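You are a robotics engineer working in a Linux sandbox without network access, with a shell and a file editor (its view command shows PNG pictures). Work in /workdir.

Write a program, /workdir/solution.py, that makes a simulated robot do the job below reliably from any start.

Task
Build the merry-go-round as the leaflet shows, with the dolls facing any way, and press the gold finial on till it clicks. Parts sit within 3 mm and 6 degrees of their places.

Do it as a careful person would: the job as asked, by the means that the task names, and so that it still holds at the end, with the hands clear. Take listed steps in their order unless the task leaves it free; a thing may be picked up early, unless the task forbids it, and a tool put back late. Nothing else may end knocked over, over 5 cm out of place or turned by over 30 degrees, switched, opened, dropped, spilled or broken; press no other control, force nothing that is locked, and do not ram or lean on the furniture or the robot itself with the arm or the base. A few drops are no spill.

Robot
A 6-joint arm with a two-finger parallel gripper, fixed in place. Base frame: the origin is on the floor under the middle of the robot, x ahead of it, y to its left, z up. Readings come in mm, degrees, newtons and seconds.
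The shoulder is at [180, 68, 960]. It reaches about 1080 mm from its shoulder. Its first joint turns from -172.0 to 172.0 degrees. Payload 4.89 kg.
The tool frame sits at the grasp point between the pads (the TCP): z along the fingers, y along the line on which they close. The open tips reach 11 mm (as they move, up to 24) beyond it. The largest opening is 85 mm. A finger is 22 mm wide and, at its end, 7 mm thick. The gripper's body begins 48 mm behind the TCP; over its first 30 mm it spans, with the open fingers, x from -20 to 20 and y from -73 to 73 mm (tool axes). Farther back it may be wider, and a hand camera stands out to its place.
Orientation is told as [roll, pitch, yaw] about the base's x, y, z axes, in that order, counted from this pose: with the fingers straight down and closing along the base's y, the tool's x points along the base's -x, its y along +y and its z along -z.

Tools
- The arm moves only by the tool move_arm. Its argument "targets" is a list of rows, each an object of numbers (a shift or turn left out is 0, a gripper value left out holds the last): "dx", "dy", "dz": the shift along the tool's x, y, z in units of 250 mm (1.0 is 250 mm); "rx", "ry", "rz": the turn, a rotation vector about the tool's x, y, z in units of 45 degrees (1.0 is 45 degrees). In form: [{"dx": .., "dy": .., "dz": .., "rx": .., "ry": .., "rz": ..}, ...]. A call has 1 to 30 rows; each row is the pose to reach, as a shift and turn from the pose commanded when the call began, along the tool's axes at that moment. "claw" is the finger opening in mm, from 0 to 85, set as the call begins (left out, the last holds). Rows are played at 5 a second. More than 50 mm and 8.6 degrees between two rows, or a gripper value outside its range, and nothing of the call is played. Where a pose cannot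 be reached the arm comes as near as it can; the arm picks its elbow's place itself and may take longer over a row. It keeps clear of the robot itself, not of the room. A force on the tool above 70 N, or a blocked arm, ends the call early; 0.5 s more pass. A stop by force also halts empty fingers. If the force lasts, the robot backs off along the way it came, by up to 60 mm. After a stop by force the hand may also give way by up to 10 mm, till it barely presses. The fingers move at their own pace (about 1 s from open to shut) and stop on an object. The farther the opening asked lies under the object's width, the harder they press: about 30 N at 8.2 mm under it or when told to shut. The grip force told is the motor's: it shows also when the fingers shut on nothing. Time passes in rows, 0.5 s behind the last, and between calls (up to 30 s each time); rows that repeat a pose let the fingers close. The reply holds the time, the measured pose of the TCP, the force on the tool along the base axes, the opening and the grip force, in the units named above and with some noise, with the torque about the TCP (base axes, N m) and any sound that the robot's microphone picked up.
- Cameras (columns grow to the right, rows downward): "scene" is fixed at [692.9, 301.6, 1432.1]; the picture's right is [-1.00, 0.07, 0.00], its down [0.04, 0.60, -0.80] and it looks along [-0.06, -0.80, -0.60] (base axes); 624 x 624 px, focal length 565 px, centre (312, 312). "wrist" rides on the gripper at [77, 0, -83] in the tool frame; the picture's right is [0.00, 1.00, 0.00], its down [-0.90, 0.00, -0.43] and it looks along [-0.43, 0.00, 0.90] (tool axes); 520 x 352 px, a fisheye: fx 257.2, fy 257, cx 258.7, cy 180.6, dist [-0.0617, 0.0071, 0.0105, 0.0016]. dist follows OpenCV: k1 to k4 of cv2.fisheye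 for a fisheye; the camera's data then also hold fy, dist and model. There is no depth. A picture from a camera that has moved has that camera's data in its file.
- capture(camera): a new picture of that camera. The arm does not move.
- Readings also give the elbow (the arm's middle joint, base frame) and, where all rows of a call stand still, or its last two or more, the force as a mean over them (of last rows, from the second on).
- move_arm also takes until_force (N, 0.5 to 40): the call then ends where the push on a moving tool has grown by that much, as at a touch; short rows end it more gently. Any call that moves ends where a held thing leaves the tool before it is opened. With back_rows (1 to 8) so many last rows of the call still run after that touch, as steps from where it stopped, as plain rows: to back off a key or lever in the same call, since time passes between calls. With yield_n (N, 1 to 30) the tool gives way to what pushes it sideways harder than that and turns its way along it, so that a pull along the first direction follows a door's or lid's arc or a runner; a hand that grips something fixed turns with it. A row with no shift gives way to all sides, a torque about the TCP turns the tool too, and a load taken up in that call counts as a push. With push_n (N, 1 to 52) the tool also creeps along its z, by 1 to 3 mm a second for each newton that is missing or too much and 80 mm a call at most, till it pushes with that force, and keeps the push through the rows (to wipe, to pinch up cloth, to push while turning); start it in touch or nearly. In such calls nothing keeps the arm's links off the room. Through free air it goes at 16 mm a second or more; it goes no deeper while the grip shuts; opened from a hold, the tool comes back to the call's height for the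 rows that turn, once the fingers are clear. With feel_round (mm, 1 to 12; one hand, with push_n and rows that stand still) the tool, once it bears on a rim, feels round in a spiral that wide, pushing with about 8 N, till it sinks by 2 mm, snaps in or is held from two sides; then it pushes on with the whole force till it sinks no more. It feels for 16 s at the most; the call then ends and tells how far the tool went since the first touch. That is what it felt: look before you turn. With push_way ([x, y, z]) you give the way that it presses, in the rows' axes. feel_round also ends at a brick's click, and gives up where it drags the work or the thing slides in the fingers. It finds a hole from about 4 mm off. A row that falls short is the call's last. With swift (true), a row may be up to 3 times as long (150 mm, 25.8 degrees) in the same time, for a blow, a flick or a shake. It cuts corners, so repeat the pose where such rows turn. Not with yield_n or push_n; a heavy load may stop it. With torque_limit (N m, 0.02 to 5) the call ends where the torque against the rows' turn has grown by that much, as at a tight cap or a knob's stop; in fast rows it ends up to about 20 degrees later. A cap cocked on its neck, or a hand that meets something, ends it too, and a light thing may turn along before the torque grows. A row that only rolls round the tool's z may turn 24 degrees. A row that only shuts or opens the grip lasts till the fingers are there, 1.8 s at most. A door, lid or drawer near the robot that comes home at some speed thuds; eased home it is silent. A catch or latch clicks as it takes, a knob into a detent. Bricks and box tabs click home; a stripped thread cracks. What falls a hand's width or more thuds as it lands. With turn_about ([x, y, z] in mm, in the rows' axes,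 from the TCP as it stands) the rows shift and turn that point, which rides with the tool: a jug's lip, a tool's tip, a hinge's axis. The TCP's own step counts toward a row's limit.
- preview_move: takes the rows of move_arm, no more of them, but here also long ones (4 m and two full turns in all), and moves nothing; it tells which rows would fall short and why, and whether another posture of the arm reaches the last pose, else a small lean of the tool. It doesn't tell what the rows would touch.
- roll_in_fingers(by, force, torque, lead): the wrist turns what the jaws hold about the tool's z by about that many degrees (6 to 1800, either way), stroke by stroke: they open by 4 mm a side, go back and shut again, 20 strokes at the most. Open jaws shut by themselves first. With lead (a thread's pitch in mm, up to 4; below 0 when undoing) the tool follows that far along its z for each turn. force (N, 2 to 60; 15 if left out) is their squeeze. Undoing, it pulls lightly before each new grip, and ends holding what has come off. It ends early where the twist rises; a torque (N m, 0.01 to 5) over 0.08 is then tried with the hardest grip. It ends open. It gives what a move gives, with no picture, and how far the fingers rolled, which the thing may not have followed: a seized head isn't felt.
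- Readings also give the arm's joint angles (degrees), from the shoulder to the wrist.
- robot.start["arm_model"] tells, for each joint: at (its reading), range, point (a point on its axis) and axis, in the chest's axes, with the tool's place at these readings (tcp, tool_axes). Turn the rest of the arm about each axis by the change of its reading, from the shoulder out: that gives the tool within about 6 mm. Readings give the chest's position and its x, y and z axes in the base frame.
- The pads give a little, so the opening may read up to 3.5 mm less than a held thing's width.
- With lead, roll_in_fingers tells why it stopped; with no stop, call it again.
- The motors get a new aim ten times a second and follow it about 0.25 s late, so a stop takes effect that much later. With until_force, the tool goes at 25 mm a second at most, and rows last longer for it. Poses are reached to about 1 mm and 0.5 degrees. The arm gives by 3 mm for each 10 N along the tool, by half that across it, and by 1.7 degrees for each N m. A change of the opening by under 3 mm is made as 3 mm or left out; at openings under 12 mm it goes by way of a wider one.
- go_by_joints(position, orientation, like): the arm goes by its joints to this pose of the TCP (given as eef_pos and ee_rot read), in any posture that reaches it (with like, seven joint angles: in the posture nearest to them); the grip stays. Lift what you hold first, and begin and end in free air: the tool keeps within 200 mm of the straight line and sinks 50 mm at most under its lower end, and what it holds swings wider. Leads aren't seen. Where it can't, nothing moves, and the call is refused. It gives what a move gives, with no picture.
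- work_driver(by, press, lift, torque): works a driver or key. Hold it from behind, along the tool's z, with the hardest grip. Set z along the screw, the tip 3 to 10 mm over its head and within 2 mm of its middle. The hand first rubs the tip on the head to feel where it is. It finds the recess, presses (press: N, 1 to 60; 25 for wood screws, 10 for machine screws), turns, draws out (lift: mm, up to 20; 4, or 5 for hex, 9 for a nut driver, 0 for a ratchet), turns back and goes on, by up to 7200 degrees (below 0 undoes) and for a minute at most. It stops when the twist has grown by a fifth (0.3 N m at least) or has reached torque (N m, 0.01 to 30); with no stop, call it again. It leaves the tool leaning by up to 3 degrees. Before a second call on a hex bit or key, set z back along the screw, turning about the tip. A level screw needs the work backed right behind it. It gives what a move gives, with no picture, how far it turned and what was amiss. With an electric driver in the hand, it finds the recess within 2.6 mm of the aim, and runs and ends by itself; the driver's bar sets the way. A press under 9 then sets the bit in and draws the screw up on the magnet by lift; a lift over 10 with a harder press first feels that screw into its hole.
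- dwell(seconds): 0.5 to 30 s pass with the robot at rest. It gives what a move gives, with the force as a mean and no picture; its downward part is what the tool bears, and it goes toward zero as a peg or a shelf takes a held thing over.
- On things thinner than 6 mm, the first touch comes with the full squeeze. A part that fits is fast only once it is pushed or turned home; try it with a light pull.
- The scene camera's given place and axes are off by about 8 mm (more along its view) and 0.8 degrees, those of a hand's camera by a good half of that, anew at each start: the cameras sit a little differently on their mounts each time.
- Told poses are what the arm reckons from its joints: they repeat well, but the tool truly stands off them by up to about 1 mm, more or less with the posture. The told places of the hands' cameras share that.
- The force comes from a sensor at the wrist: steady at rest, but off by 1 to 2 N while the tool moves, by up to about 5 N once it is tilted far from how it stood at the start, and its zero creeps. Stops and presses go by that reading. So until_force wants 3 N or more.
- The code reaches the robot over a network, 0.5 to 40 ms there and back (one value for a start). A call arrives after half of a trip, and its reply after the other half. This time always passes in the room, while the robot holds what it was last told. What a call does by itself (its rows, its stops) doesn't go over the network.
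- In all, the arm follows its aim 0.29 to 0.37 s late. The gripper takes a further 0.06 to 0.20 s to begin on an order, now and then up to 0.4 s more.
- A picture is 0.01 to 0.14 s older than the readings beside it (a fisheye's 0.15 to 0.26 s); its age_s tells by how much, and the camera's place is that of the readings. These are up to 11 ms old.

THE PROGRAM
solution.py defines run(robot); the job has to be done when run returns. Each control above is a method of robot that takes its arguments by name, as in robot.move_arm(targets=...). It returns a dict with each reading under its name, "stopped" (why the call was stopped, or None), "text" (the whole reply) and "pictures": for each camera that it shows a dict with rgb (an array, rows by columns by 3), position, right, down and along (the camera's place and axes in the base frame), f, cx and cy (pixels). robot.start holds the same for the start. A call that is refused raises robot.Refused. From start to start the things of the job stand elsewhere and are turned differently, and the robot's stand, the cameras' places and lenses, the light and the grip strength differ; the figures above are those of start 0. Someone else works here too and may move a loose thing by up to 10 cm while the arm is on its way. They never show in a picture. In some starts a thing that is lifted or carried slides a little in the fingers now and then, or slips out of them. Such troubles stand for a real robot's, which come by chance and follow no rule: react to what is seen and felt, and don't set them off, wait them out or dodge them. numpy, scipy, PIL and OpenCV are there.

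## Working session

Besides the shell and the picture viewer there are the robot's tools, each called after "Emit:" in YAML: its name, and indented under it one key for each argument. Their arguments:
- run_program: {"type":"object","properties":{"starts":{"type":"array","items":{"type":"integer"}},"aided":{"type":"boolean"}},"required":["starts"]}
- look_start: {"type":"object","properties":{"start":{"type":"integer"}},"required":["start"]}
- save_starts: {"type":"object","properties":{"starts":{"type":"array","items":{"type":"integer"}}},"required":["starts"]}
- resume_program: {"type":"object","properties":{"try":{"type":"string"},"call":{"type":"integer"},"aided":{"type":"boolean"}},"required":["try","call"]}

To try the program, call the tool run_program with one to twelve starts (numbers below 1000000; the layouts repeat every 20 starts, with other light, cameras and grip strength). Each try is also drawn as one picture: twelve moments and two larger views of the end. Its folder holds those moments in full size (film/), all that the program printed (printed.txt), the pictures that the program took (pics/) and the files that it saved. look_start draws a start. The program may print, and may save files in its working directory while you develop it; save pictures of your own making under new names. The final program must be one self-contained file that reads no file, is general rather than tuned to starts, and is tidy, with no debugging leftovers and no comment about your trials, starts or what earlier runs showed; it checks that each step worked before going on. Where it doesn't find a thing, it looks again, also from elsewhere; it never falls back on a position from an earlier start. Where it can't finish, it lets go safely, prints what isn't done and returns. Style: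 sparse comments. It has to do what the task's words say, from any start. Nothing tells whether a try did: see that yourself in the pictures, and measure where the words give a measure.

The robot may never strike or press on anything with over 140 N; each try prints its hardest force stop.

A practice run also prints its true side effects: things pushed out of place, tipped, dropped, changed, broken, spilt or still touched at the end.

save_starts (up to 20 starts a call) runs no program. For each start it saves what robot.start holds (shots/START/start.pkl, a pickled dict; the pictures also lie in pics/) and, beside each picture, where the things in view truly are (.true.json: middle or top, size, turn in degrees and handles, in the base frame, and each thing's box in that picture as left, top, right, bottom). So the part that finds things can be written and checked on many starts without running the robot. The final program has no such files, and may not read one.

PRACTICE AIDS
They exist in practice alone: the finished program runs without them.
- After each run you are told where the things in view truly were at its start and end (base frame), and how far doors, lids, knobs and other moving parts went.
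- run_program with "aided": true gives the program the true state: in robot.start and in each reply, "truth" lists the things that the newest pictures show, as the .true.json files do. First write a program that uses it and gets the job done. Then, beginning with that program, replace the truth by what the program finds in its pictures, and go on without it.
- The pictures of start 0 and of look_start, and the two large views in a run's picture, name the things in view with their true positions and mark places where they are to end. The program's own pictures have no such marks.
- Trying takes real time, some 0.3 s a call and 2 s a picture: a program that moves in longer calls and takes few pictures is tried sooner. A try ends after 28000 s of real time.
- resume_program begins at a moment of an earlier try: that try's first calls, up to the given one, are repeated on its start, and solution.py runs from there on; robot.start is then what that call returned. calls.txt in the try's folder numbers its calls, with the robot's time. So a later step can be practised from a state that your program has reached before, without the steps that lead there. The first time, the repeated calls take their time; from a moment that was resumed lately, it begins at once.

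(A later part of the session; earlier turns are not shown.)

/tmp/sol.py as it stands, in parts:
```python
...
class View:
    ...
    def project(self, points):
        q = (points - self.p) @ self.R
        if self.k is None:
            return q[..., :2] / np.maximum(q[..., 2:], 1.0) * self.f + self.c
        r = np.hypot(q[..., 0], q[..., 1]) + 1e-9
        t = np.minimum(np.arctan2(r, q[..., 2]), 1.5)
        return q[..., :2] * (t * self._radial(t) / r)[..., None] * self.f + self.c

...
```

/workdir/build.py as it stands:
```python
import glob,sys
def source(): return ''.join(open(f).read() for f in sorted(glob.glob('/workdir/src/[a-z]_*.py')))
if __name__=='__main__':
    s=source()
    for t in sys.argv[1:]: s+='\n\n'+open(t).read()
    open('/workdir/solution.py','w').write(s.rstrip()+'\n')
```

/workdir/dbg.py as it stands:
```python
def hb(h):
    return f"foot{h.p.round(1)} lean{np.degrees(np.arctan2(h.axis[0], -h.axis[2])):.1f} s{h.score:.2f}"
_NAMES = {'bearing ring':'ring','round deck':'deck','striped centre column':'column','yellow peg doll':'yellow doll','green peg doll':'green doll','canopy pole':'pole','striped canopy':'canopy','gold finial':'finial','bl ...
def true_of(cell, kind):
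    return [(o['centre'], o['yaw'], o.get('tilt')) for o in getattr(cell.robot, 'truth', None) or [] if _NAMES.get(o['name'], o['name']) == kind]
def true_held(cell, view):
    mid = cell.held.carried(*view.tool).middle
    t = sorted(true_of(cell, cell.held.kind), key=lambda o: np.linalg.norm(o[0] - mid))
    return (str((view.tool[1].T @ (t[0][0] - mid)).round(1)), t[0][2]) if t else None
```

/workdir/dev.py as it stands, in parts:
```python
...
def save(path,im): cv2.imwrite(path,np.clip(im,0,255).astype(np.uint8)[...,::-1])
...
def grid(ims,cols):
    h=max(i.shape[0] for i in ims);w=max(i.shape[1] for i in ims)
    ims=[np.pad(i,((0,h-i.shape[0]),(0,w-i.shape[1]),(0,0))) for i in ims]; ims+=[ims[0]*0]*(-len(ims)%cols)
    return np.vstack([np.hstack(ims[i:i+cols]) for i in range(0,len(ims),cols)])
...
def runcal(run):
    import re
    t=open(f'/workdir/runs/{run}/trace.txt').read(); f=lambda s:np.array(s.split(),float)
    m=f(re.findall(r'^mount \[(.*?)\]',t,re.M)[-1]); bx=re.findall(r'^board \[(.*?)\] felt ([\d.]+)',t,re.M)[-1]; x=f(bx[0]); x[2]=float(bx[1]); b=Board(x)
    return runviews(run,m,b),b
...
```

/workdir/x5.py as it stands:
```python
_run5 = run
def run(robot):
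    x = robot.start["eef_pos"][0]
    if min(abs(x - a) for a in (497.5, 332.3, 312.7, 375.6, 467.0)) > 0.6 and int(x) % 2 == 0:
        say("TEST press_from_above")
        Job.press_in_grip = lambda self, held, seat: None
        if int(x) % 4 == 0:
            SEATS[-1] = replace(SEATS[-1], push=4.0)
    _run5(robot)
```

```bash
cd /workdir
grep -n "=====\|TROUBLE\|TEST" runs/017_start76/trace.txt | cut -c1-150 | head -60
```

```text
23:===== Seat(kind='ring', foot=18, entry=178.0, drop=0.0, radius=0.0, angle=0.0, push=4.0) 18
85:===== Seat(kind='deck', foot=26, entry=178.0, drop=0.0, radius=0.0, angle=0.0, push=4.0) 62
129:===== Seat(kind='column', foot=58, entry=178.0, drop=0.0, radius=0.0, angle=0.0, push=4.0) 93
165:===== Seat(kind='red tub', foot=36, entry=42, drop=0, radius=56.0, angle=0, push=4.0) 118
201:===== Seat(kind='red tub', foot=36, entry=42, drop=0, radius=56.0, angle=180, push=4.0) 142
238:===== Seat(kind='blue tub', foot=36, entry=42, drop=0, radius=56.0, angle=90, push=4.0) 166
273:===== Seat(kind='blue tub', foot=36, entry=42, drop=0, radius=56.0, angle=270, push=4.0) 190
304:===== Seat(kind='yellow doll', foot=41, entry=58, drop=5.5, radius=56.0, angle=0, push=4.0) 211
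336:===== Seat(kind='yellow doll', foot=41, entry=58, drop=5.5, radius=56.0, angle=180, push=4.0) 233
373:===== Seat(kind='green doll', foot=41, entry=58, drop=5.5, radius=56.0, angle=90, push=4.0) 257
405:===== Seat(kind='green doll', foot=41, entry=58, drop=5.5, radius=56.0, angle=270, push=4.0) 279
642:TROUBLE green doll it does not go home
1016:===== Seat(kind='blue tub', foot=36, entry=42, drop=0, radius=56.0, angle=270, push=4.0) 677
1032:TROUBLE blue tub it has slid in the fingers
1393:===== Seat(kind='blue tub', foot=36, entry=42, drop=0, radius=56.0, angle=270, push=4.0) 898
1623:TROUBLE blue tub it does not go home
1778:===== Seat(kind='red tub', foot=36, entry=42, drop=0, radius=56.0, angle=180, push=4.0) 1156
1894:TROUBLE red tub the hand cannot get at it
2026:===== Seat(kind='red tub', foot=36, entry=42, drop=0, radius=56.0, angle=180, push=4.0) 1294
2108:TROUBLE red tub it is not to be found
2237:===== Seat(kind='red tub', foot=36, entry=42, drop=0, radius=56.0, angle=180, push=4.0) 1418
2440:TROUBLE red tub the hand cannot get at it
2572:===== Seat(kind='red tub', foot=36, entry=42, drop=0, radius=56.0, angle=180, push=4.0) 1610
2654:TROUBLE red tub it is not to be found
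```

```bash
cd /workdir; grep -n "=====\|TROUBLE\|TEST" runs/017_start45/trace.txt | cut -c1-130 | tail -32; grep -n "finial" runs/017_start45/trace.txt | cut -c1-170 | head -30
```

```text
98:===== Seat(kind='column', foot=58, entry=178.0, drop=0.0, radius=0.0, angle=0.0, push=4.0) 70
134:===== Seat(kind='red tub', foot=36, entry=42, drop=0, radius=56.0, angle=0, push=4.0) 95
170:===== Seat(kind='red tub', foot=36, entry=42, drop=0, radius=56.0, angle=180, push=4.0) 119
204:===== Seat(kind='blue tub', foot=36, entry=42, drop=0, radius=56.0, angle=90, push=4.0) 141
236:===== Seat(kind='blue tub', foot=36, entry=42, drop=0, radius=56.0, angle=270, push=4.0) 163
270:===== Seat(kind='yellow doll', foot=41, entry=58, drop=5.5, radius=56.0, angle=0, push=4.0) 187
303:===== Seat(kind='yellow doll', foot=41, entry=58, drop=5.5, radius=56.0, angle=180, push=4.0) 209
341:===== Seat(kind='green doll', foot=41, entry=58, drop=5.5, radius=56.0, angle=90, push=4.0) 234
376:===== Seat(kind='green doll', foot=41, entry=58, drop=5.5, radius=56.0, angle=270, push=4.0) 257
410:===== Seat(kind='pole', foot=30, entry=42, drop=0, radius=76.0, angle=135, push=4.0) 281
469:===== Seat(kind='pole', foot=30, entry=42, drop=0, radius=76.0, angle=45, push=4.0) 323
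485:TROUBLE pole a move was stopped in row 4: the held thing left the tool; the commanded pose is now the measured one
506:===== Seat(kind='pole', foot=30, entry=42, drop=0, radius=76.0, angle=45, push=4.0) 339
633:===== Seat(kind='pole', foot=30, entry=42, drop=0, radius=76.0, angle=225, push=4.0) 430
668:===== Seat(kind='pole', foot=30, entry=42, drop=0, radius=76.0, angle=315, push=4.0) 454
863:TROUBLE pole it could not be taken
886:===== Seat(kind='pole', foot=30, entry=42, drop=0, radius=76.0, angle=315, push=4.0) 623
896:TROUBLE pole a move was stopped in row 6: the held thing left the tool; the commanded pose is now the measured one
928:===== Seat(kind='pole', foot=30, entry=42, drop=0, radius=76.0, angle=45, push=4.0) 643
1214:TROUBLE pole it does not go home
1245:===== Seat(kind='pole', foot=30, entry=42, drop=0, radius=76.0, angle=45, push=4.0) 863
1280:===== Seat(kind='pole', foot=30, entry=42, drop=0, radius=76.0, angle=315, push=4.0) 888
1350:TROUBLE pole it could not be taken
1351:===== Seat(kind='pole', foot=30, entry=42, drop=0, radius=76.0, angle=315, push=4.0) 943
1435:===== Seat(kind='canopy', foot=107, entry=178.0, drop=0.0, radius=0.0, angle=0.0, push=4.0) 997
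1470:===== Seat(kind='collar', foot=157, entry=178.0, drop=0.0, radius=0.0, angle=0.0, push=4.0) 1022
1535:===== Seat(kind='finial', foot=167, entry=178.0, drop=7, radius=0.0, angle=0.0, push=9) 1068
1668:TROUBLE finial it is not to be found
1679:===== Seat(kind='finial', foot=167, entry=178.0, drop=7, radius=0.0, angle=0.0, push=9) 1189
1745:TROUBLE finial it is not to be found
1756:===== Seat(kind='finial', foot=167, entry=178.0, drop=7, radius=0.0, angle=0.0, push=9) 1251
1820:TROUBLE finial it is not to be found
22:plinth [ 599.14 -580.14  747.54] missing {'yellow doll': 1, 'finial': 1}
975:   found finial upright [ 197.86 -759.5   747.8 ] 0.4
1439:   found finial lying [ 192.55 -766.58  759.69] 0.57
1474:   stock finial [ 192.55 -766.58  759.69] -> [ 194.49 -769.02  758.98] 0.28
1535:===== Seat(kind='finial', foot=167, entry=178.0, drop=7, radius=0.0, angle=0.0, push=9) 1068
1538:   stock finial [ 192.55 -766.58  759.69] -> [ 191.91 -766.5   760.71] 0.19
1541:   stock finial [ 192.55 -766.58  759.69] -> [ 195.9  -766.23  761.59] 0.17
1544:   stock finial [ 192.55 -766.58  759.69] -> [ 194.25 -755.51  751.12] 0.43
1545:   found finial upright [ 199.82 -758.92  747.71] 0.41
1549:   stock finial [ 194.25 -755.51  751.12] -> [ 193.38 -755.67  750.69] 0.32
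1564:   stock finial [ 194.25 -755.51  751.12] -> [ 197.55 -756.9   748.72] 0.38
1569:   found finial lying [ 971.2  -198.36  753.32] 0.4
1586:   found finial lying [711.55 -97.64 752.32] 0.44
1595:   stock finial [711.55 -97.64 752.32] -> [ 717.2  -102.09  752.78] 0.0
1606:   stock finial [711.55 -97.64 752.32] -> [719.09 -74.75 752.6 ] 0.18
1607:   found finial lying [ 836.8  -258.34  757.59] 0.42
1610:   stock finial [ 836.8  -258.34  757.59] -> [ 835.97 -262.74  753.67] 0.3
1613:   stock finial [ 836.8  -258.34  757.59] -> [ 836.24 -262.77  752.5 ] 0.29
1628:   stock finial [ 836.8  -258.34  757.59] -> [ 836.03 -261.08  754.7 ] 0.19
1629:   found finial lying [ 195.65 -768.72  750.36] 0.41
1650:   found finial lying [728.93 -83.75 755.9 ] 0.43
1659:   stock finial [728.93 -83.75 755.9 ] -> [729.1  -83.28 752.82] 0.0
1668:TROUBLE finial it is not to be found
1676:sits finial 0.0 s 0.0 off [-0.  0.  0.] tilt 0.0 turn 
1679:===== Seat(kind='finial', foot=167, entry=178.0, drop=7, radius=0.0, angle=0.0, push=9) 1189
1682:   stock finial [728.93 -83.75 755.9 ] -> [729.1  -83.28 752.82] 0.0
1685:   stock finial [728.93 -83.75 755.9 ] -> [732.56 -69.87 752.82] 0.0
1688:   stock finial [728.93 -83.75 755.9 ] -> [727.29 -95.05 752.84] 0.0
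1703:   stock finial [728.93 -83.75 755.9 ] -> [727.   -86.48 757.66] 0.12
1704:   found finial lying [ 190.13 -764.39  755.32] 0.41
```

```bash
cd /workdir; sed -n '373,470p' runs/017_start76/trace.txt | cut -c1-235 | grep -v "stock\|lined" | head -75
```

```text
===== Seat(kind='green doll', foot=41, entry=58, drop=5.5, radius=56.0, angle=90, push=4.0) 257
  #258 t430.2 n8 {'claw': 85} [324.3, -380.1, 855.9] [-0.1, 0.1, -170.1] F [0.3, -0.1, -0.2] g 85.1 0.0  MF[-0.48, -0.35, -0.46]  
  #259 capture
pick green doll upright [ 322.38 -382.24  747.52] s 0.81 cost 8.31 foot[-2.  -0.  36.9] lean-0.0 s0.81
  #260 t432.0 n3 {'claw': np.int64(40)} [324.5, -381.5, 856.0] [-0.1, 0.0, -170.2] F [0.1, -0.1, -0.3] g 40.3 0.0  MF[0.25, -0.04, -0.1]  
  #261 t435.9 n16 {'until_force': 8} [324.0, -382.1, 784.3] [-0.1, 0.0, -170.2] F [0.8, -0.2, -0.6] g 40.3 0.0    
  #262 t437.9 n1 {'claw': 13.0} [324.0, -382.1, 784.4] [-0.1, 0.1, -170.2] F [0.9, -0.5, -0.6] g 22.4 28.2  MF[0.63, -0.06, -0.52]  
  #263 t438.7 n1  [324.0, -382.1, 784.4] [-0.1, 0.0, -170.2] F [0.7, 0.4, -0.4] g 22.4 28.0  MF[0.65, -0.07, -0.55]  
  #264 t441.1 n9  [337.8, -395.6, 857.1] [-0.1, 0.1, -170.2] F [-0.1, -0.3, -0.6] g 22.4 28.4    
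  #265 capture
held foot[-1.8  0.  37.1] lean-0.2 s0.81 | firm foot[-2.5  0.6 37.1] lean-0.0 s0.76 0.74 | best foot[-2.5  0.6 37.1] lean-0.0 s0.76 0.74 | true ('[ 1.   0.4 -1.2]', 0)
  #266 t442.9 n4  [337.8, -395.5, 964.4] [-0.1, 0.0, -170.2] F [0.4, -0.3, -0.6] g 21.7 27.7    
  #267 t444.7 n5  [537.0, -440.8, 964.6] [0.4, 0.0, 175.7] F [-0.3, -0.2, -0.6] g 21.7 27.7    
  #268 t446.5 n6  [536.8, -441.2, 857.4] [0.4, 0.0, 175.7] F [0.4, -0.8, -0.5] g 21.7 27.4  MF[0.38, -0.69, -0.67]  
  #269 capture
held foot[-1.8  0.  37.1] lean-0.2 s0.81 | firm foot[-2.1  0.6 37.1] lean-0.4 s0.74 0.73 | best foot[-2.1  0.6 37.1] lean-0.4 s0.74 0.73 | true ('[ 0.8  0.5 -0.4]', 0)
toy deck [ 494.17 -402.79  773.08] turn -134.46 s 0.87 moved 0.44 | true [([495.0, -403.0, 790.0], 46.0, 0)]
  #270 t448.0 n3  [535.9, -442.2, 850.5] [0.0, -0.1, 175.7] F [0.2, -0.2, -0.2] g 21.7 27.2    
  #271 t449.1 n2  [536.0, -443.2, 848.6] [0.0, -0.1, 175.7] F [0.4, 0.0, -0.4] g 21.7 27.6    
  #272 t450.1 n2  [535.9, -442.9, 847.6] [0.0, -0.1, 175.7] F [0.3, -0.2, -0.2] g 21.7 27.5    
  #273 t453.3 n13 {'until_force': 4.0} [535.6, -443.0, 831.3] [0.0, -0.1, 175.7] F [-0.2, -0.3, 0.3] g 21.7 27.0    
  sunk [-0.11 -0.15 47.04] misses 0
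  #274 t454.5 n1 {'claw': 29.0} [535.6, -443.0, 830.4] [0.0, -0.1, 175.7] F [0.4, -0.4, 0.2] g 28.5 0.0  MF[0.2, -0.48, 0.02]  
  #275 t455.3 n1  [535.6, -443.0, 830.4] [0.0, -0.1, 175.7] F [0.1, -0.7, -0.1] g 28.5 0.1  MF[0.28, -0.45, 0.04]  
  #276 t458.1 n11  [535.1, -442.4, 988.2] [0.0, -0.1, 175.7] F [-0.4, -0.1, -0.8] g 28.9 0.2    
  #277 t459.8 n1 {'claw': 85.0} [535.2, -442.4, 988.1] [-0.1, -0.1, 175.7] F [-0.3, -0.2, -0.7] g 85.1 0.0  MF[-0.17, -0.07, -0.72]  
  #278 t460.6 n1  [535.2, -442.4, 988.1] [-0.1, -0.1, 175.7] F [0.0, 0.0, -0.5] g 85.1 0.1  MF[-0.2, -0.09, -0.71]  
  #279 capture
toy deck [ 494.53 -402.71  773.33] turn -134.43 s 0.88 moved 0.37 | true [([495.0, -403.0, 790.0], 46.0, 0)]
sits green doll 90 s 0.6 off [-0.11 -0.05  0.03] tilt 0.04 turn 
===== Seat(kind='green doll', foot=41, entry=58, drop=5.5, radius=56.0, angle=270, push=4.0) 279
  #280 t465.0 n14 {'claw': 85} [82.3, -554.4, 858.5] [-0.1, -15.3, 179.8] F [0.6, 0.2, -0.5] g 85.1 0.0  MF[-0.37, -0.36, -0.56]  
  #281 capture
pick green doll upright [  82.82 -555.24  747.5 ] s 0.81 cost 12.87 foot[ 9.9 -0.  37.7] lean-15.0 s0.81
  #282 t466.9 n3 {'claw': np.int64(40)} [82.5, -555.4, 858.5] [-0.2, -14.9, -179.8] F [0.4, -0.1, -0.3] g 39.9 0.0  MF[0.25, -0.12, -0.51]  
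  #283 t470.8 n16 {'until_force': 8} [83.3, -554.7, 786.6] [-0.2, -14.9, -179.8] F [0.4, -0.2, -0.1] g 39.9 0.1    
  #284 t472.6 n1 {'claw': 13.0} [83.4, -554.8, 786.7] [-0.2, -14.9, -179.8] F [-0.2, 0.0, 2.8] g 22.0 27.9  MF[0.17, 0.08, 1.31]  
  #285 t473.4 n1  [83.4, -554.8, 786.7] [-0.2, -14.9, -179.8] F [0.5, -0.1, 2.5] g 22.0 28.4  MF[0.05, 0.17, 2.7]  
  #286 t475.8 n9  [179.9, -554.5, 858.5] [-0.1, -15.0, -179.8] F [0.1, -0.5, -0.7] g 20.1 17.7    
  #287 capture
held foot[ 9.2  0.  38.2] lean-15.0 s0.81 | firm foot[10.9  0.3 38.1] lean-15.2 s0.21 0.05 | best foot[10.9  0.3 38.1] lean-15.2 s0.21 0.05 | true ('[ 6.5  0.5 16.9]', 4)
  #288 t480.9 n19  [454.3, -363.6, 860.4] [-0.4, -15.3, -54.5] F [-0.1, -0.2, -0.8] g 20.1 17.5  MF[0.14, -0.09, -0.27]  
  #289 capture
held foot[ 9.2  0.  38.2] lean-15.0 s0.81 | firm foot[10.6  0.1 38. ] lean-15.2 s0.20 0.09 | best foot[10.6  0.1 38. ] lean-15.2 s0.20 0.09 | true ('[ 6.7 -0.9 16.7]', 5)
toy deck [ 495.68 -403.15  773.03] turn -137.46 s 0.52 moved 1.22 | true [([495.0, -403.0, 790.0], 17.0, 0)]
  #290 t482.9 n3  [458.4, -362.5, 853.0] [0.1, -15.1, -54.7] F [-0.7, -0.2, -0.1] g 20.1 17.7    
  #291 t483.9 n2  [458.3, -362.2, 850.7] [0.2, -15.2, -54.7] F [0.1, 0.1, -0.5] g 20.1 17.3    
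  #292 t484.9 n2  [457.6, -363.3, 850.5] [-0.3, -14.9, -54.6] F [-0.2, 0.4, -0.8] g 20.1 17.8    
  #293 t486.0 n2  [458.4, -362.4, 849.7] [0.2, -15.2, -54.7] F [-0.2, -0.1, -0.5] g 20.1 16.9    
  #294 t487.0 n2  [458.3, -362.2, 847.9] [0.2, -15.1, -54.7] F [0.1, -0.3, 0.5] g 20.1 17.7    
  #295 t488.4 n12 {'until_force': 4.0} [457.9, -362.4, 847.0] [0.2, -15.2, -54.7] F [0.1, -0.1, 0.6] g 20.1 18.1 stopped in row 4: TOUCH   
  sunk [-0.02  0.09 59.99] misses 0
  #296 t489.6 n3  [458.0, -362.1, 856.1] [-0.3, -14.9, -54.6] F [-0.5, -0.2, -0.5] g 20.1 17.6    
  #297 t490.6 n2  [458.0, -363.3, 853.6] [-0.3, -14.9, -54.6] F [-0.4, -0.2, -0.2] g 20.1 17.6    
  #298 t491.6 n2  [457.8, -362.3, 853.5] [0.2, -15.1, -54.7] F [-0.3, 0.1, -0.1] g 20.1 16.8    
  #299 t492.6 n2  [458.7, -362.3, 852.6] [0.2, -15.1, -54.7] F [-0.6, 0.2, -0.3] g 20.1 17.5    
  #300 t493.7 n2  [457.8, -362.2, 850.3] [0.2, -15.1, -54.7] F [-0.3, 0.1, 0.2] g 20.1 17.1    
  #301 t495.4 n13 {'until_force': 4.0} [458.1, -362.4, 846.8] [0.2, -15.2, -54.7] F [-0.1, -0.4, 1.4] g 20.1 17.4 stopped in row 6: TOUCH   
  sunk [ 0.18  0.09 59.79] misses 1
  #302 t496.6 n3  [457.9, -362.2, 855.6] [-0.3, -14.9, -54.6] F [0.1, -0.1, -0.4] g 20.1 17.4    
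  #303 t497.7 n2  [457.8, -362.3, 854.3] [-0.3, -14.9, -54.6] F [-0.3, -0.2, -0.5] g 20.1 17.7    
  #304 t498.7 n2  [457.9, -362.0, 853.4] [0.2, -15.1, -54.7] F [-0.3, 0.2, -0.5] g 20.1 18.1    
  #305 t499.7 n2  [457.7, -362.1, 851.5] [0.2, -15.1, -54.7] F [0.1, -0.1, -0.3] g 20.1 17.7    
  #306 t501.7 n14 {'until_force': 4.0} [458.0, -362.3, 846.9] [0.2, -15.2, -54.7] F [-0.3, 0.2, 1.4] g 20.1 17.6 stopped in row 7: TOUCH   
  sunk [ 0.08  0.19 59.89] misses 2
  #307 t502.9 n3  [457.8, -362.7, 855.7] [0.2, -15.1, -54.7] F [-0.4, -0.8, -0.8] g 20.1 16.9    
  #308 t503.9 n2  [458.2, -364.0, 854.3] [-0.3, -14.9, -54.6] F [0.1, 0.0, -0.2] g 20.1 18.4    
  #309 t504.9 n2  [457.9, -363.0, 853.3] [-0.3, -14.9, -54.6] F [-0.2, 0.5, -0.1] g 20.1 17.7    
  #310 t506.0 n2  [457.8, -362.8, 851.3] [0.2, -15.1, -54.7] F [-0.1, 0.0, -0.1] g 20.1 17.2    
  #311 t507.0 n2  [457.8, -362.8, 851.4] [0.2, -15.1, -54.7] F [-0.2, 0.4, -0.6] g 20.1 17.6    
  #312 t508.9 n14 {'until_force': 4.0} [457.9, -363.0, 846.5] [0.2, -15.1, -54.7] F [-0.2, -0.3, 1.0] g 20.1 17.7 stopped in row 7: TOUCH   
  sunk [-0.05 -0.46 59.49] misses 3
  #313 t510.1 n3  [458.7, -361.3, 855.5] [-0.1, -15.5, -54.7] F [-0.1, 0.1, -0.6] g 20.1 17.7    
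  #314 t511.2 n2  [458.9, -362.6, 853.3] [-0.2, -14.9, -54.6] F [-0.6, 0.0, -0.5] g 20.1 17.8    
  #315 t512.2 n2  [458.7, -361.7, 853.1] [-0.2, -14.9, -54.6] F [-0.5, 0.2, -0.5] g 20.1 17.3    
```

```bash
cd /workdir; grep -n "=====\|TROUBLE" runs/017_start47/trace.txt | tail -8 | cut -c1-120; n=$(grep -n "TROUBLE collar a move" runs/017_start47/trace.txt | cut -d: -f1); sed -n "$((n-16)),$((n+8))p" runs/017_start47/trace.txt | cut -c1-220; echo; n=$(grep -n "TROUBLE collar the fingers" runs/017_start50/trace.txt | cut -d: -f1); sed -n "$((n-12)),$((n+24))p" runs/017_start50/trace.txt | cut -c1-200
```

```text
904:===== Seat(kind='canopy', foot=107, entry=178.0, drop=0.0, radius=0.0, angle=0.0, push=4.0) 618
939:===== Seat(kind='collar', foot=157, entry=178.0, drop=0.0, radius=0.0, angle=0.0, push=4.0) 644
959:TROUBLE collar a move was stopped in row 1: the held thing left the tool; the commanded pose is now the measured one
969:TROUBLE collar there is no place to look from
979:===== Seat(kind='collar', foot=157, entry=178.0, drop=0.0, radius=0.0, angle=0.0, push=4.0) 669
1029:TROUBLE collar it is not to be found
1039:===== Seat(kind='collar', foot=157, entry=178.0, drop=0.0, radius=0.0, angle=0.0, push=4.0) 722
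1089:TROUBLE collar it is not to be found
   stock collar [ 352.92 -597.68  748.34] -> [ 351.15 -597.05  748.34] 0.56
   stock finial [ 278.72 -598.24  759.51] -> [ 278.04 -596.69  760.75] 0.62
pick collar upright [ 351.15 -597.05  748.34] s 0.67 cost 5.3 foot[-2.  -0.  24.5] lean-0.0 s0.67
  #648 t1006.6 n4 {'claw': np.int64(46)} [352.7, -596.7, 846.6] [0.1, 0.0, 169.6] F [0.1, -0.7, 0.8] g 46.1 0.0  MF[0.08, -0.91, 0.65]  
  #649 t1010.4 n16 {'until_force': 8} [352.3, -597.6, 772.7] [0.1, 0.0, 169.6] F [-0.6, -0.5, 1.1] g 46.1 0.0    
  #650 t1012.5 n1 {'claw': 19.0} [352.3, -597.6, 772.6] [0.1, 0.0, 169.6] F [-0.4, -0.4, 1.2] g 26.7 19.7  MF[-0.32, -0.63, 0.97]  
  #651 t1013.4 n1  [352.3, -597.6, 772.6] [0.1, 0.0, 169.6] F [-0.2, -0.4, 1.0] g 26.7 19.7  MF[-0.22, -0.55, 0.92]  
  #652 t1015.9 n9  [358.2, -591.4, 844.4] [0.1, 0.0, 169.6] F [-0.9, -1.0, -0.1] g 26.7 19.6    
  #653 capture
held foot[ 0.1  0.  24.8] lean-0.2 s0.67 | firm foot[ 0.7  0.3 24.9] lean-0.3 s0.51 0.48 | best foot[ 0.7  0.3 24.9] lean-0.3 s0.51 0.48 | true None
  #654 t1017.7 n2  [358.4, -591.9, 880.6] [0.1, 0.0, 169.6] F [0.1, -0.7, 0.6] g 26.7 19.2    
  #655 t1020.6 n11  [671.0, -437.1, 966.5] [0.0, -0.6, -156.7] F [-0.9, -1.2, 0.5] g 25.6 8.8  MF[-0.25, -0.87, 0.36]  
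  #656 capture
held foot[ 0.1  0.  24.8] lean-0.2 s0.67 | firm foot[-1.3 -0.1 24.5] lean-0.3 s0.12 0.0 | best foot[-1.3 -0.1 24.5] lean-0.3 s0.12 0.0 | true None
toy canopy [ 671.56 -437.92  855.42] turn -136.51 s 0.87 moved 0.41 | true [([671.0, -438.0, 790.0], -46.0, 0)]
  #657 t1021.6 n3  [671.2, -437.2, 965.5] [0.0, -0.6, -156.7] F [-0.5, -0.9, 0.3] g 18.8 0.1 stopped in row 1: the held thing left the tool; the commanded pose is now the measured one   
TROUBLE collar a move was stopped in row 1: the held thing left the tool; the commanded pose is now the measured one
  #658 t1023.1 n4 {'claw': 85} [712.1, -414.1, 978.1] [0.1, 0.1, -150.0] F [-0.3, -1.0, 0.0] g 84.8 0.1  MF[-0.41, -0.95, 0.13] ['heard: thud, thud, thud'] 
  #659 capture
  #660 t1025.6 n9 {'claw': 85} [578.0, -491.0, 949.5] [0.2, 49.8, -149.8] F [-0.7, -0.8, -0.6] g 85.3 0.1  MF[-0.43, -0.64, 0.04]  
  #661 capture
  #662 t1029.6 n16 {'claw': 85} [629.5, -366.5, 964.2] [0.0, -12.1, -59.9] F [0.0, -1.6, 0.1] g 85.3 0.0  MF[-0.43, -1.46, 0.1]  
  #663 capture
toy canopy [ 671.55 -437.91  854.68] turn -136.51 s 0.59 moved 0.02 | true [([671.0, -438.0, 790.0], -46.0, 0)]
sits collar 0.0 s 0.0 off [0. 0. 0.] tilt 0.0 turn 

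===== Seat(kind='collar', foot=157, entry=178.0, drop=0.0, radius=0.0, angle=0.0, push=4.0) 450
  #451 t718.5 n15 {'claw': 85} [210.7, -677.6, 837.8] [4.3, -37.9, 38.4] F [-0.4, 2.4, -0.7] g 84.8 0.1  MF[-0.73, 2.1, -0.2]  
  #452 capture
   stock collar [ 221.28 -669.21  747.81] -> [ 220.4  -668.81  747.64] 0.7
pick collar leaning [ 220.4  -668.81  747.64] s 0.81 cost 9.1 foot[-1.   0.  24.5] lean-0.0 s0.81
  #453 t720.3 n3 {'claw': np.int64(46)} [209.6, -677.2, 838.2] [3.1, -32.5, 38.7] F [-0.6, 1.7, -0.7] g 46.0 0.0  MF[-0.44, 1.56, -0.93]  
  #454 t724.1 n16 {'until_force': 8} [210.5, -677.7, 768.1] [3.1, -32.5, 38.7] F [-0.8, 1.8, -0.7] g 46.0 0.1    
  #455 t725.5 n1 {'claw': 19.0} [210.5, -677.7, 768.1] [3.1, -32.5, 38.7] F [-0.6, 1.7, -0.8] g 18.8 0.0  MF[-0.75, 1.77, -0.74]  
  #456 t726.3 n1  [210.5, -677.7, 768.1] [3.1, -32.5, 38.7] F [-0.8, 1.8, -0.8] g 18.8 0.0  MF[-0.75, 1.75, -0.74]  
  #457 t727.5 n1 {'claw': 46.0} [210.5, -677.7, 768.1] [3.1, -32.5, 38.7] F [-0.7, 1.8, -0.9] g 46.0 0.0  MF[-0.75, 1.79, -0.75]  
  #458 t728.3 n1  [210.5, -677.7, 768.1] [3.1, -32.5, 38.7] F [-0.8, 1.8, -0.7] g 46.0 0.0  MF[-0.74, 1.79, -0.74]  
  #459 t730.0 n5  [210.1, -678.1, 840.0] [3.1, -32.5, 38.7] F [-1.2, 2.3, -1.1] g 46.0 0.1    
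TROUBLE collar the fingers did not close on it
===== Seat(kind='collar', foot=157, entry=178.0, drop=0.0, radius=0.0, angle=0.0, push=4.0) 459
  #460 t736.4 n25 {'claw': 85} [211.5, -675.4, 839.6] [3.4, 32.4, -129.2] F [-1.0, 1.7, -1.0] g 84.8 0.0  MF[-0.91, 1.88, -1.0]  
  #461 capture
   stock collar [ 220.4  -668.81  747.64] -> [ 224.   -668.1   748.15] 0.04
  #462 t738.8 n7 {'claw': 85} [237.2, -635.8, 908.2] [-0.2, 0.1, -120.3] F [0.4, 1.7, -1.1] g 84.8 0.1  MF[-0.02, 1.39, -0.98]  
  #463 capture
   stock collar [ 220.4  -668.81  747.64] -> [ 220.22 -668.96  746.25] 0.0
   stock finial [ 359.83 -838.58  754.89] -> [ 358.54 -839.24  751.56] 0.63
   found collar upright [ 161.12 -738.32  740.09] 0.66
  #464 t741.1 n6 {'claw': 85} [161.0, -734.2, 835.4] [-0.2, 0.1, -120.3] F [-0.1, 1.6, -0.7] g 84.8 0.1  MF[-0.19, 1.2, -0.93]  
  #465 capture
   stock collar [ 161.12 -738.32  740.09] -> [ 161.48 -739.24  740.16] 0.65
pick collar upright [ 161.48 -739.24  740.16] s 0.66 cost 6.42 foot[-2.   0.  24.5] lean-0.0 s0.66
  #466 t742.7 n3 {'claw': np.int64(46)} [161.7, -735.6, 835.1] [-0.2, 0.1, -120.3] F [0.3, 1.8, -1.1] g 46.0 0.2  MF[0.31, 1.64, -0.96]  
  #467 t746.5 n16 {'until_force': 8} [162.1, -736.9, 764.1] [-0.2, 0.1, -120.3] F [0.5, 1.1, -0.3] g 46.0 0.1    
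  #468 t748.5 n1 {'claw': 19.0} [162.1, -737.0, 764.3] [-0.2, 0.1, -120.3] F [0.6, 1.0, -0.3] g 27.6 28.4  MF[0.61, 1.04, -0.13]  
  #469 t749.3 n1  [162.1, -737.0, 764.3] [-0.2, 0.1, -120.3] F [0.8, 0.8, -0.2] g 27.6 28.5  MF[0.63, 1.05, -0.18]  
  #470 move_arm REFUSED row 5 steps farther than a row can; nothing moved
TROUBLE collar the arm refused a move: row 5 steps farther than a row can; nothing moved
  #471 t750.8 n3  [161.9, -737.3, 835.8] [-0.2, 0.2, -120.3] F [-0.1, 1.2, -0.8] g 27.6 28.0    
  #472 t753.0 n7  [399.5, -602.2, 837.3] [0.1, 0.3, -105.2] F [0.4, 1.1, -0.5] g 27.6 28.3    
  #473 t754.3 n3  [399.3, -602.2, 811.4] [0.1, 0.3, -105.2] F [0.1, 1.2, -0.2] g 27.6 28.4  MF[0.03, 0.79, -0.59]  
  #474 t756.3 n7 {'until_force': 6} [399.5, -602.0, 780.5] [0.1, 0.3, -105.2] F [0.0, 1.3, -0.1] g 27.6 28.2    
  #475 t758.7 n11 {'until_force': 4} [399.4, -601.6, 772.3] [0.1, 0.3, -105.2] F [0.1, 1.0, -0.9] g 27.6 28.2 stopped in row 9: TOUCH   
```

```bash
cd /workdir; cat dev.py | cut -c1-220; cat replay.py | cut -c1-200; sed -n 1535,1552p runs/017_start45/trace.txt | cut -c1-150
```

```text
import build,pickle,json,glob,time
exec(compile(build.source(),'main','exec'))
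np.set_printoptions(precision=2,suppress=True,linewidth=200)
STARTS=(0,1,3,4,8,11,12,14,16,18)
def truth(s): return json.load(open(f'shots/{s%20}/pics/000_scene.true.json'))['things']
def true_board(s):
    p=[o for o in truth(s) if o['name']=='canopy pole'][0]['centre']; return Board([p[0]-262,p[1]-283.3,748,-135])
def tool_of(r): return np.array(r['eef_pos'],float),Rotation.from_euler('xyz',r['ee_rot'],degrees=True).as_matrix()@DOWNWARD
def save(path,im): cv2.imwrite(path,np.clip(im,0,255).astype(np.uint8)[...,::-1])
_L={}
def log(s):
    if s not in _L: _L[s]=pickle.load(open(f'runs/005_start{s}/log.pkl','rb'))
    return _L[s]
def grid(ims,cols):
    h=max(i.shape[0] for i in ims);w=max(i.shape[1] for i in ims)
    ims=[np.pad(i,((0,h-i.shape[0]),(0,w-i.shape[1]),(0,0))) for i in ims]; ims+=[ims[0]*0]*(-len(ims)%cols)
    return np.vstack([np.hstack(ims[i:i+cols]) for i in range(0,len(ims),cols)])
def views_of(s,n=None,mount=np.zeros(6)): return [View(l['pic'],mount,tool_of(l['r']),l['r']['finger_gap']) for l in log(s)[:n]]
def scene_of(s): return View(pickle.load(open(f'shots/{s}/start.pkl','rb'))['pictures']['scene'])
CAL=pickle.load(open('cal.pkl','rb'))
def calviews(s):
    m,x=CAL[s]; b=Board(x); vs=views_of(s,None,m); g=np.full(3,110.)
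    for v in vs: v.balance(b,g); g=v.grey
    return vs,b
NAMES={'bearing ring':'ring','round deck':'deck','striped centre column':'column','yellow peg doll':'yellow doll','green peg doll':'green doll','canopy pole':'pole','striped canopy':'canopy','gold finial':'finial','blue 
def true_parts(s):
    out=[]
    for o in truth(s):
        k=NAMES.get(o['name'],o['name']); R=rot(UP*o['yaw'])
        out.append((Part(k,np.array(o['centre'])-UP*SHAPES[k].height/2,R),o['tilt']))
    return out
def draw(v,parts,scale=4,box=None,size=None):
    if box is None:
        uv=v.project(np.vstack([p.world(np.vstack(p.shape.skins)) for p in parts])); box=np.r_[uv.min(0)-8,uv.max(0)+8]
    x0,y0,x1,y1=np.clip(np.round(box),0,[v.rgb.shape[1],v.rgb.shape[0]]*2).astype(int)
    if size: scale=size/max(x1-x0,y1-y0)
    im=cv2.resize(v.rgb[y0:y1,x0:x1],None,fx=scale,fy=scale,interpolation=cv2.INTER_CUBIC).clip(0,255).astype(np.uint8)
    for p in parts:
        for c,pts,uv,n in contour_points(v,p,3):
            for a in (uv-[x0,y0]+.5)*scale-.5: cv2.circle(im,tuple(np.round(a*16).astype(int).clip(-30000,30000).tolist()),20,(255,0,255) if c else (0,255,255),-1,cv2.LINE_AA,4)
    return im
def sees(v,p,maxd=330):
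    uv=v.project(p.middle[None]); return v.shows(uv)[0] and np.linalg.norm(p.middle-v.p)<maxd
import replay as _rp
def runviews(run,mount,board):
    """{call number: View} of a recorded try"""
    L=pickle.load(open(f'/workdir/runs/{run}/replies.pkl','rb')); st=_rp.unpack(L[0][2]); w=View(st['pictures']['wrist']); p,R=tool_of(st)
    cam=(R.T@(w.told_p-p),R.T@w.told_R); out={}; gap=85; g=np.full(3,110.)
    for n,(nm,k,r) in enumerate(L):
        if isinstance(r,str) or n==0: continue
        if nm!='capture': gap=r['finger_gap']; continue
        pic=_rp.unpack(r)['pictures'].get('wrist')
        if pic is None: continue
        t=View(pic); R=t.told_R@cam[1].T; v=View(pic,np.array(mount),(t.told_p-R@cam[0],R),gap); v.balance(board,g); g=v.grey; v.truth=r.get('truth'); out[n]=v
    return out
def runcal(run):
    import re
    t=open(f'/workdir/runs/{run}/trace.txt').read(); f=lambda s:np.array(s.split(),float)
    m=f(re.findall(r'^mount \[(.*?)\]',t,re.M)[-1]); bx=re.findall(r'^board \[(.*?)\] felt ([\d.]+)',t,re.M)[-1]; x=f(bx[0]); x[2]=float(bx[1]); b=Board(x)
    return runviews(run,m,b),b
def heldset(runs):
    out=[]
    for run in runs:
        for d in pickle.load(open(f'runs/{run}/held.pkl','rb')):
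            pic=dict(d['pic'],rgb=cv2.imdecode(d['pic']['rgb'],1)); v=View(pic,d['mount'],d['tool'],d['gap']); v.grey=d['grey']
            d['view']=v; d['held']=Part(d['kind'],d['p'],d['R']); out.append(d)
    return out
def say(*a): print(*[round(float(x),2) if isinstance(x,(float,np.floating)) else x for x in a])
exec(open('/workdir/dbg.py').read())
def jobat(run,n):
    S=pickle.load(open(f'/workdir/runs/{run}/state{n}.pkl','rb'))
    class R: start=S['start']; truth=S['truth']; n=0
    j=Job(R); j.board=Board(S['board']); j.mount=S['mount']; j.loose=[Part(*p) for p in S['loose']]; j.held=S['held'] and Part(*S['held']); j.done=[SEATS[i] for i in S['done']]
    j.centre,j.turn,j.fixtures,j.rack,j.grey=S['centre'],S['turn'],S['fixtures'],S['rack'],S['grey']; j.arm.aim,j.arm.pose,j.arm.gap=S['aim'],S['pose'],S['gap']; j.rebuild(); return j
"""replay.py RUN [tails..] : runs the current source on a try's recorded replies (then dry: moves succeed, pictures blank)."""
import sys,pickle,build,os
import numpy as np, cv2
from scipy.spatial.transform import Rotation as Ro
np.set_printoptions(precision=2,suppress=True,linewidth=200)
class End(BaseException): pass
def unpack(r):
    r=dict(r); r['pictures']={k:dict(v,rgb=cv2.imdecode(v['rgb'],1)) for k,v in (r.get('pictures') or {}).items()}; return r
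class Replay:
    class Refused(Exception): pass
    def __init__(s,run,upto=None,warn=True):
        s.log=pickle.load(open(f'/workdir/runs/{run}/replies.pkl','rb')); s.start=unpack(s.log[0][2]); s.n=0; s.upto=upto or len(s.log)-1; s.truth=s.start.get('truth'); s.warn=warn
    def __getattr__(s,name):
        def call(**k):
            s.n+=1
            if s.n>s.upto: raise End('end of record at %d %s'%(s.n,name))
            nm,kk,r=s.log[s.n]
            if nm!=name: raise End(f'diverged at {s.n}: {name} vs {nm}')
            if name=='move_arm' and s.warn:
                a,b=k['targets'][-1],kk['targets'][-1]; d=max(abs(a[x]-b[x]) for x in a)
                if d>0.02: print('  (call',s.n,'differs by',round(d,3),')')
            if isinstance(r,str): raise s.Refused(r)
            if r.get('truth'): s.truth=r['truth']
            return unpack(r)
        return call
def load(*tails,quiet=False):
    g={'__name__':'sol'}
    g['say']=(lambda *a:None) if quiet else (lambda *a:print(*[round(float(x),2) if isinstance(x,(float,np.floating)) else x for x in a]))
    src=build.source()+''.join('\n\n'+open(t).read() for t in tails)
    open('/tmp/sol.py','w').write(src); exec(compile(src,'/tmp/sol.py','exec'),g); return g
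def frames(e):
    tb=e.__traceback__; out={}
    while tb: out[tb.tb_frame.f_code.co_name]=tb.tb_frame.f_locals; tb=tb.tb_next
    return out
def upto(run,n=None,*tails,quiet=True):
    g=load(*tails,quiet=quiet); r=Replay(run,n,not quiet)
    try: g['run'](r)
    except BaseException as e:
        print('ended:',repr(e)); return g,frames(e),r
    return g,{},r
if __name__=='__main__':
    g=load(*sys.argv[2:])
    try: g['run'](Replay(sys.argv[1]))
    except End as e: print(e)
===== Seat(kind='finial', foot=167, entry=178.0, drop=7, radius=0.0, angle=0.0, push=9) 1068
  #1069 t1914.2 n21 {'claw': 85} [205.6, -759.8, 847.7] [-0.3, -9.5, -147.0] F [0.4, -0.9, 0.5] g 85.2 0.1  MF[0.42, -1.08, 0.5]  
  #1070 capture
   stock finial [ 192.55 -766.58  759.69] -> [ 191.91 -766.5   760.71] 0.19
  #1071 t1916.3 n5 {'claw': 85} [269.0, -722.7, 897.4] [-0.2, -12.0, -149.8] F [-0.6, -1.0, 0.5] g 85.2 0.1  MF[-0.43, -0.61, 0.61]  
  #1072 capture
   stock finial [ 192.55 -766.58  759.69] -> [ 195.9  -766.23  761.59] 0.17
  #1073 t1920.6 n15 {'claw': 85} [242.9, -820.8, 897.7] [0.1, -12.0, 120.1] F [0.8, -0.8, 0.0] g 85.2 0.1  MF[0.63, -0.49, 0.46]  
  #1074 capture
   stock finial [ 192.55 -766.58  759.69] -> [ 194.25 -755.51  751.12] 0.43
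   found finial upright [ 199.82 -758.92  747.71] 0.41
  #1075 t1928.0 n30 {'claw': 85} [163.6, -799.9, 897.5] [9.1, -4.0, -21.2] F [1.1, -0.5, 0.6] g 85.2 0.1    
  #1076 t1930.5 n9 {'claw': 85} [145.5, -794.9, 897.8] [0.2, -12.0, 30.2] F [0.8, -0.6, 0.6] g 85.2 0.1  MF[0.97, -0.96, 0.72]  
  #1077 capture
   stock finial [ 194.25 -755.51  751.12] -> [ 193.38 -755.67  750.69] 0.32
  #1078 t1936.5 n22 {'claw': 85} [779.7, -294.9, 964.6] [-0.1, 10.1, -44.5] F [-0.3, -0.9, 0.3] g 85.2 0.1  MF[0.14, -0.54, 0.67]  
  #1079 capture
  #1080 t1940.3 n15 {'claw': 85} [625.4, -404.8, 969.5] [0.1, 30.0, -134.7] F [2.3, -0.9, 0.3] g 85.2 0.0  MF[1.7, -0.7, 0.5]  
```

```bash
cd /workdir; cat > /tmp/v1.py <<'E'
from dev import *
def crop(v,p,half=45,size=300):
    uv=v.project(np.array([p],float))[0]; x,y=int(uv[0]),int(uv[1]); im=np.pad(v.rgb,((half,half),(half,half),(0,0)))[max(y,0):y+2*half,max(x,0):x+2*half]
    return cv2.resize(im,(size,size),interpolation=cv2.INTER_CUBIC)
V,b=runcal('017_start47'); ims=[crop(V[647],[351,-597,753])]
for n in (653,656): ims.append(crop(V[n],V[n].tool[0]+V[n].tool[1]@[0,0,20],60))
V,b=runcal('017_start76')
ims.append(crop(V[287],V[287].tool[0]+V[287].tool[1]@[0,0,25],70))
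V,b=runcal('017_start45')
for n in (1070,1072,1074,1077): ims.append(crop(V[n],[197,-756,761],35))
save('v/a.png',grid(ims,4))
E
./py /tmp/v1.py
```

```text
(no output)
```

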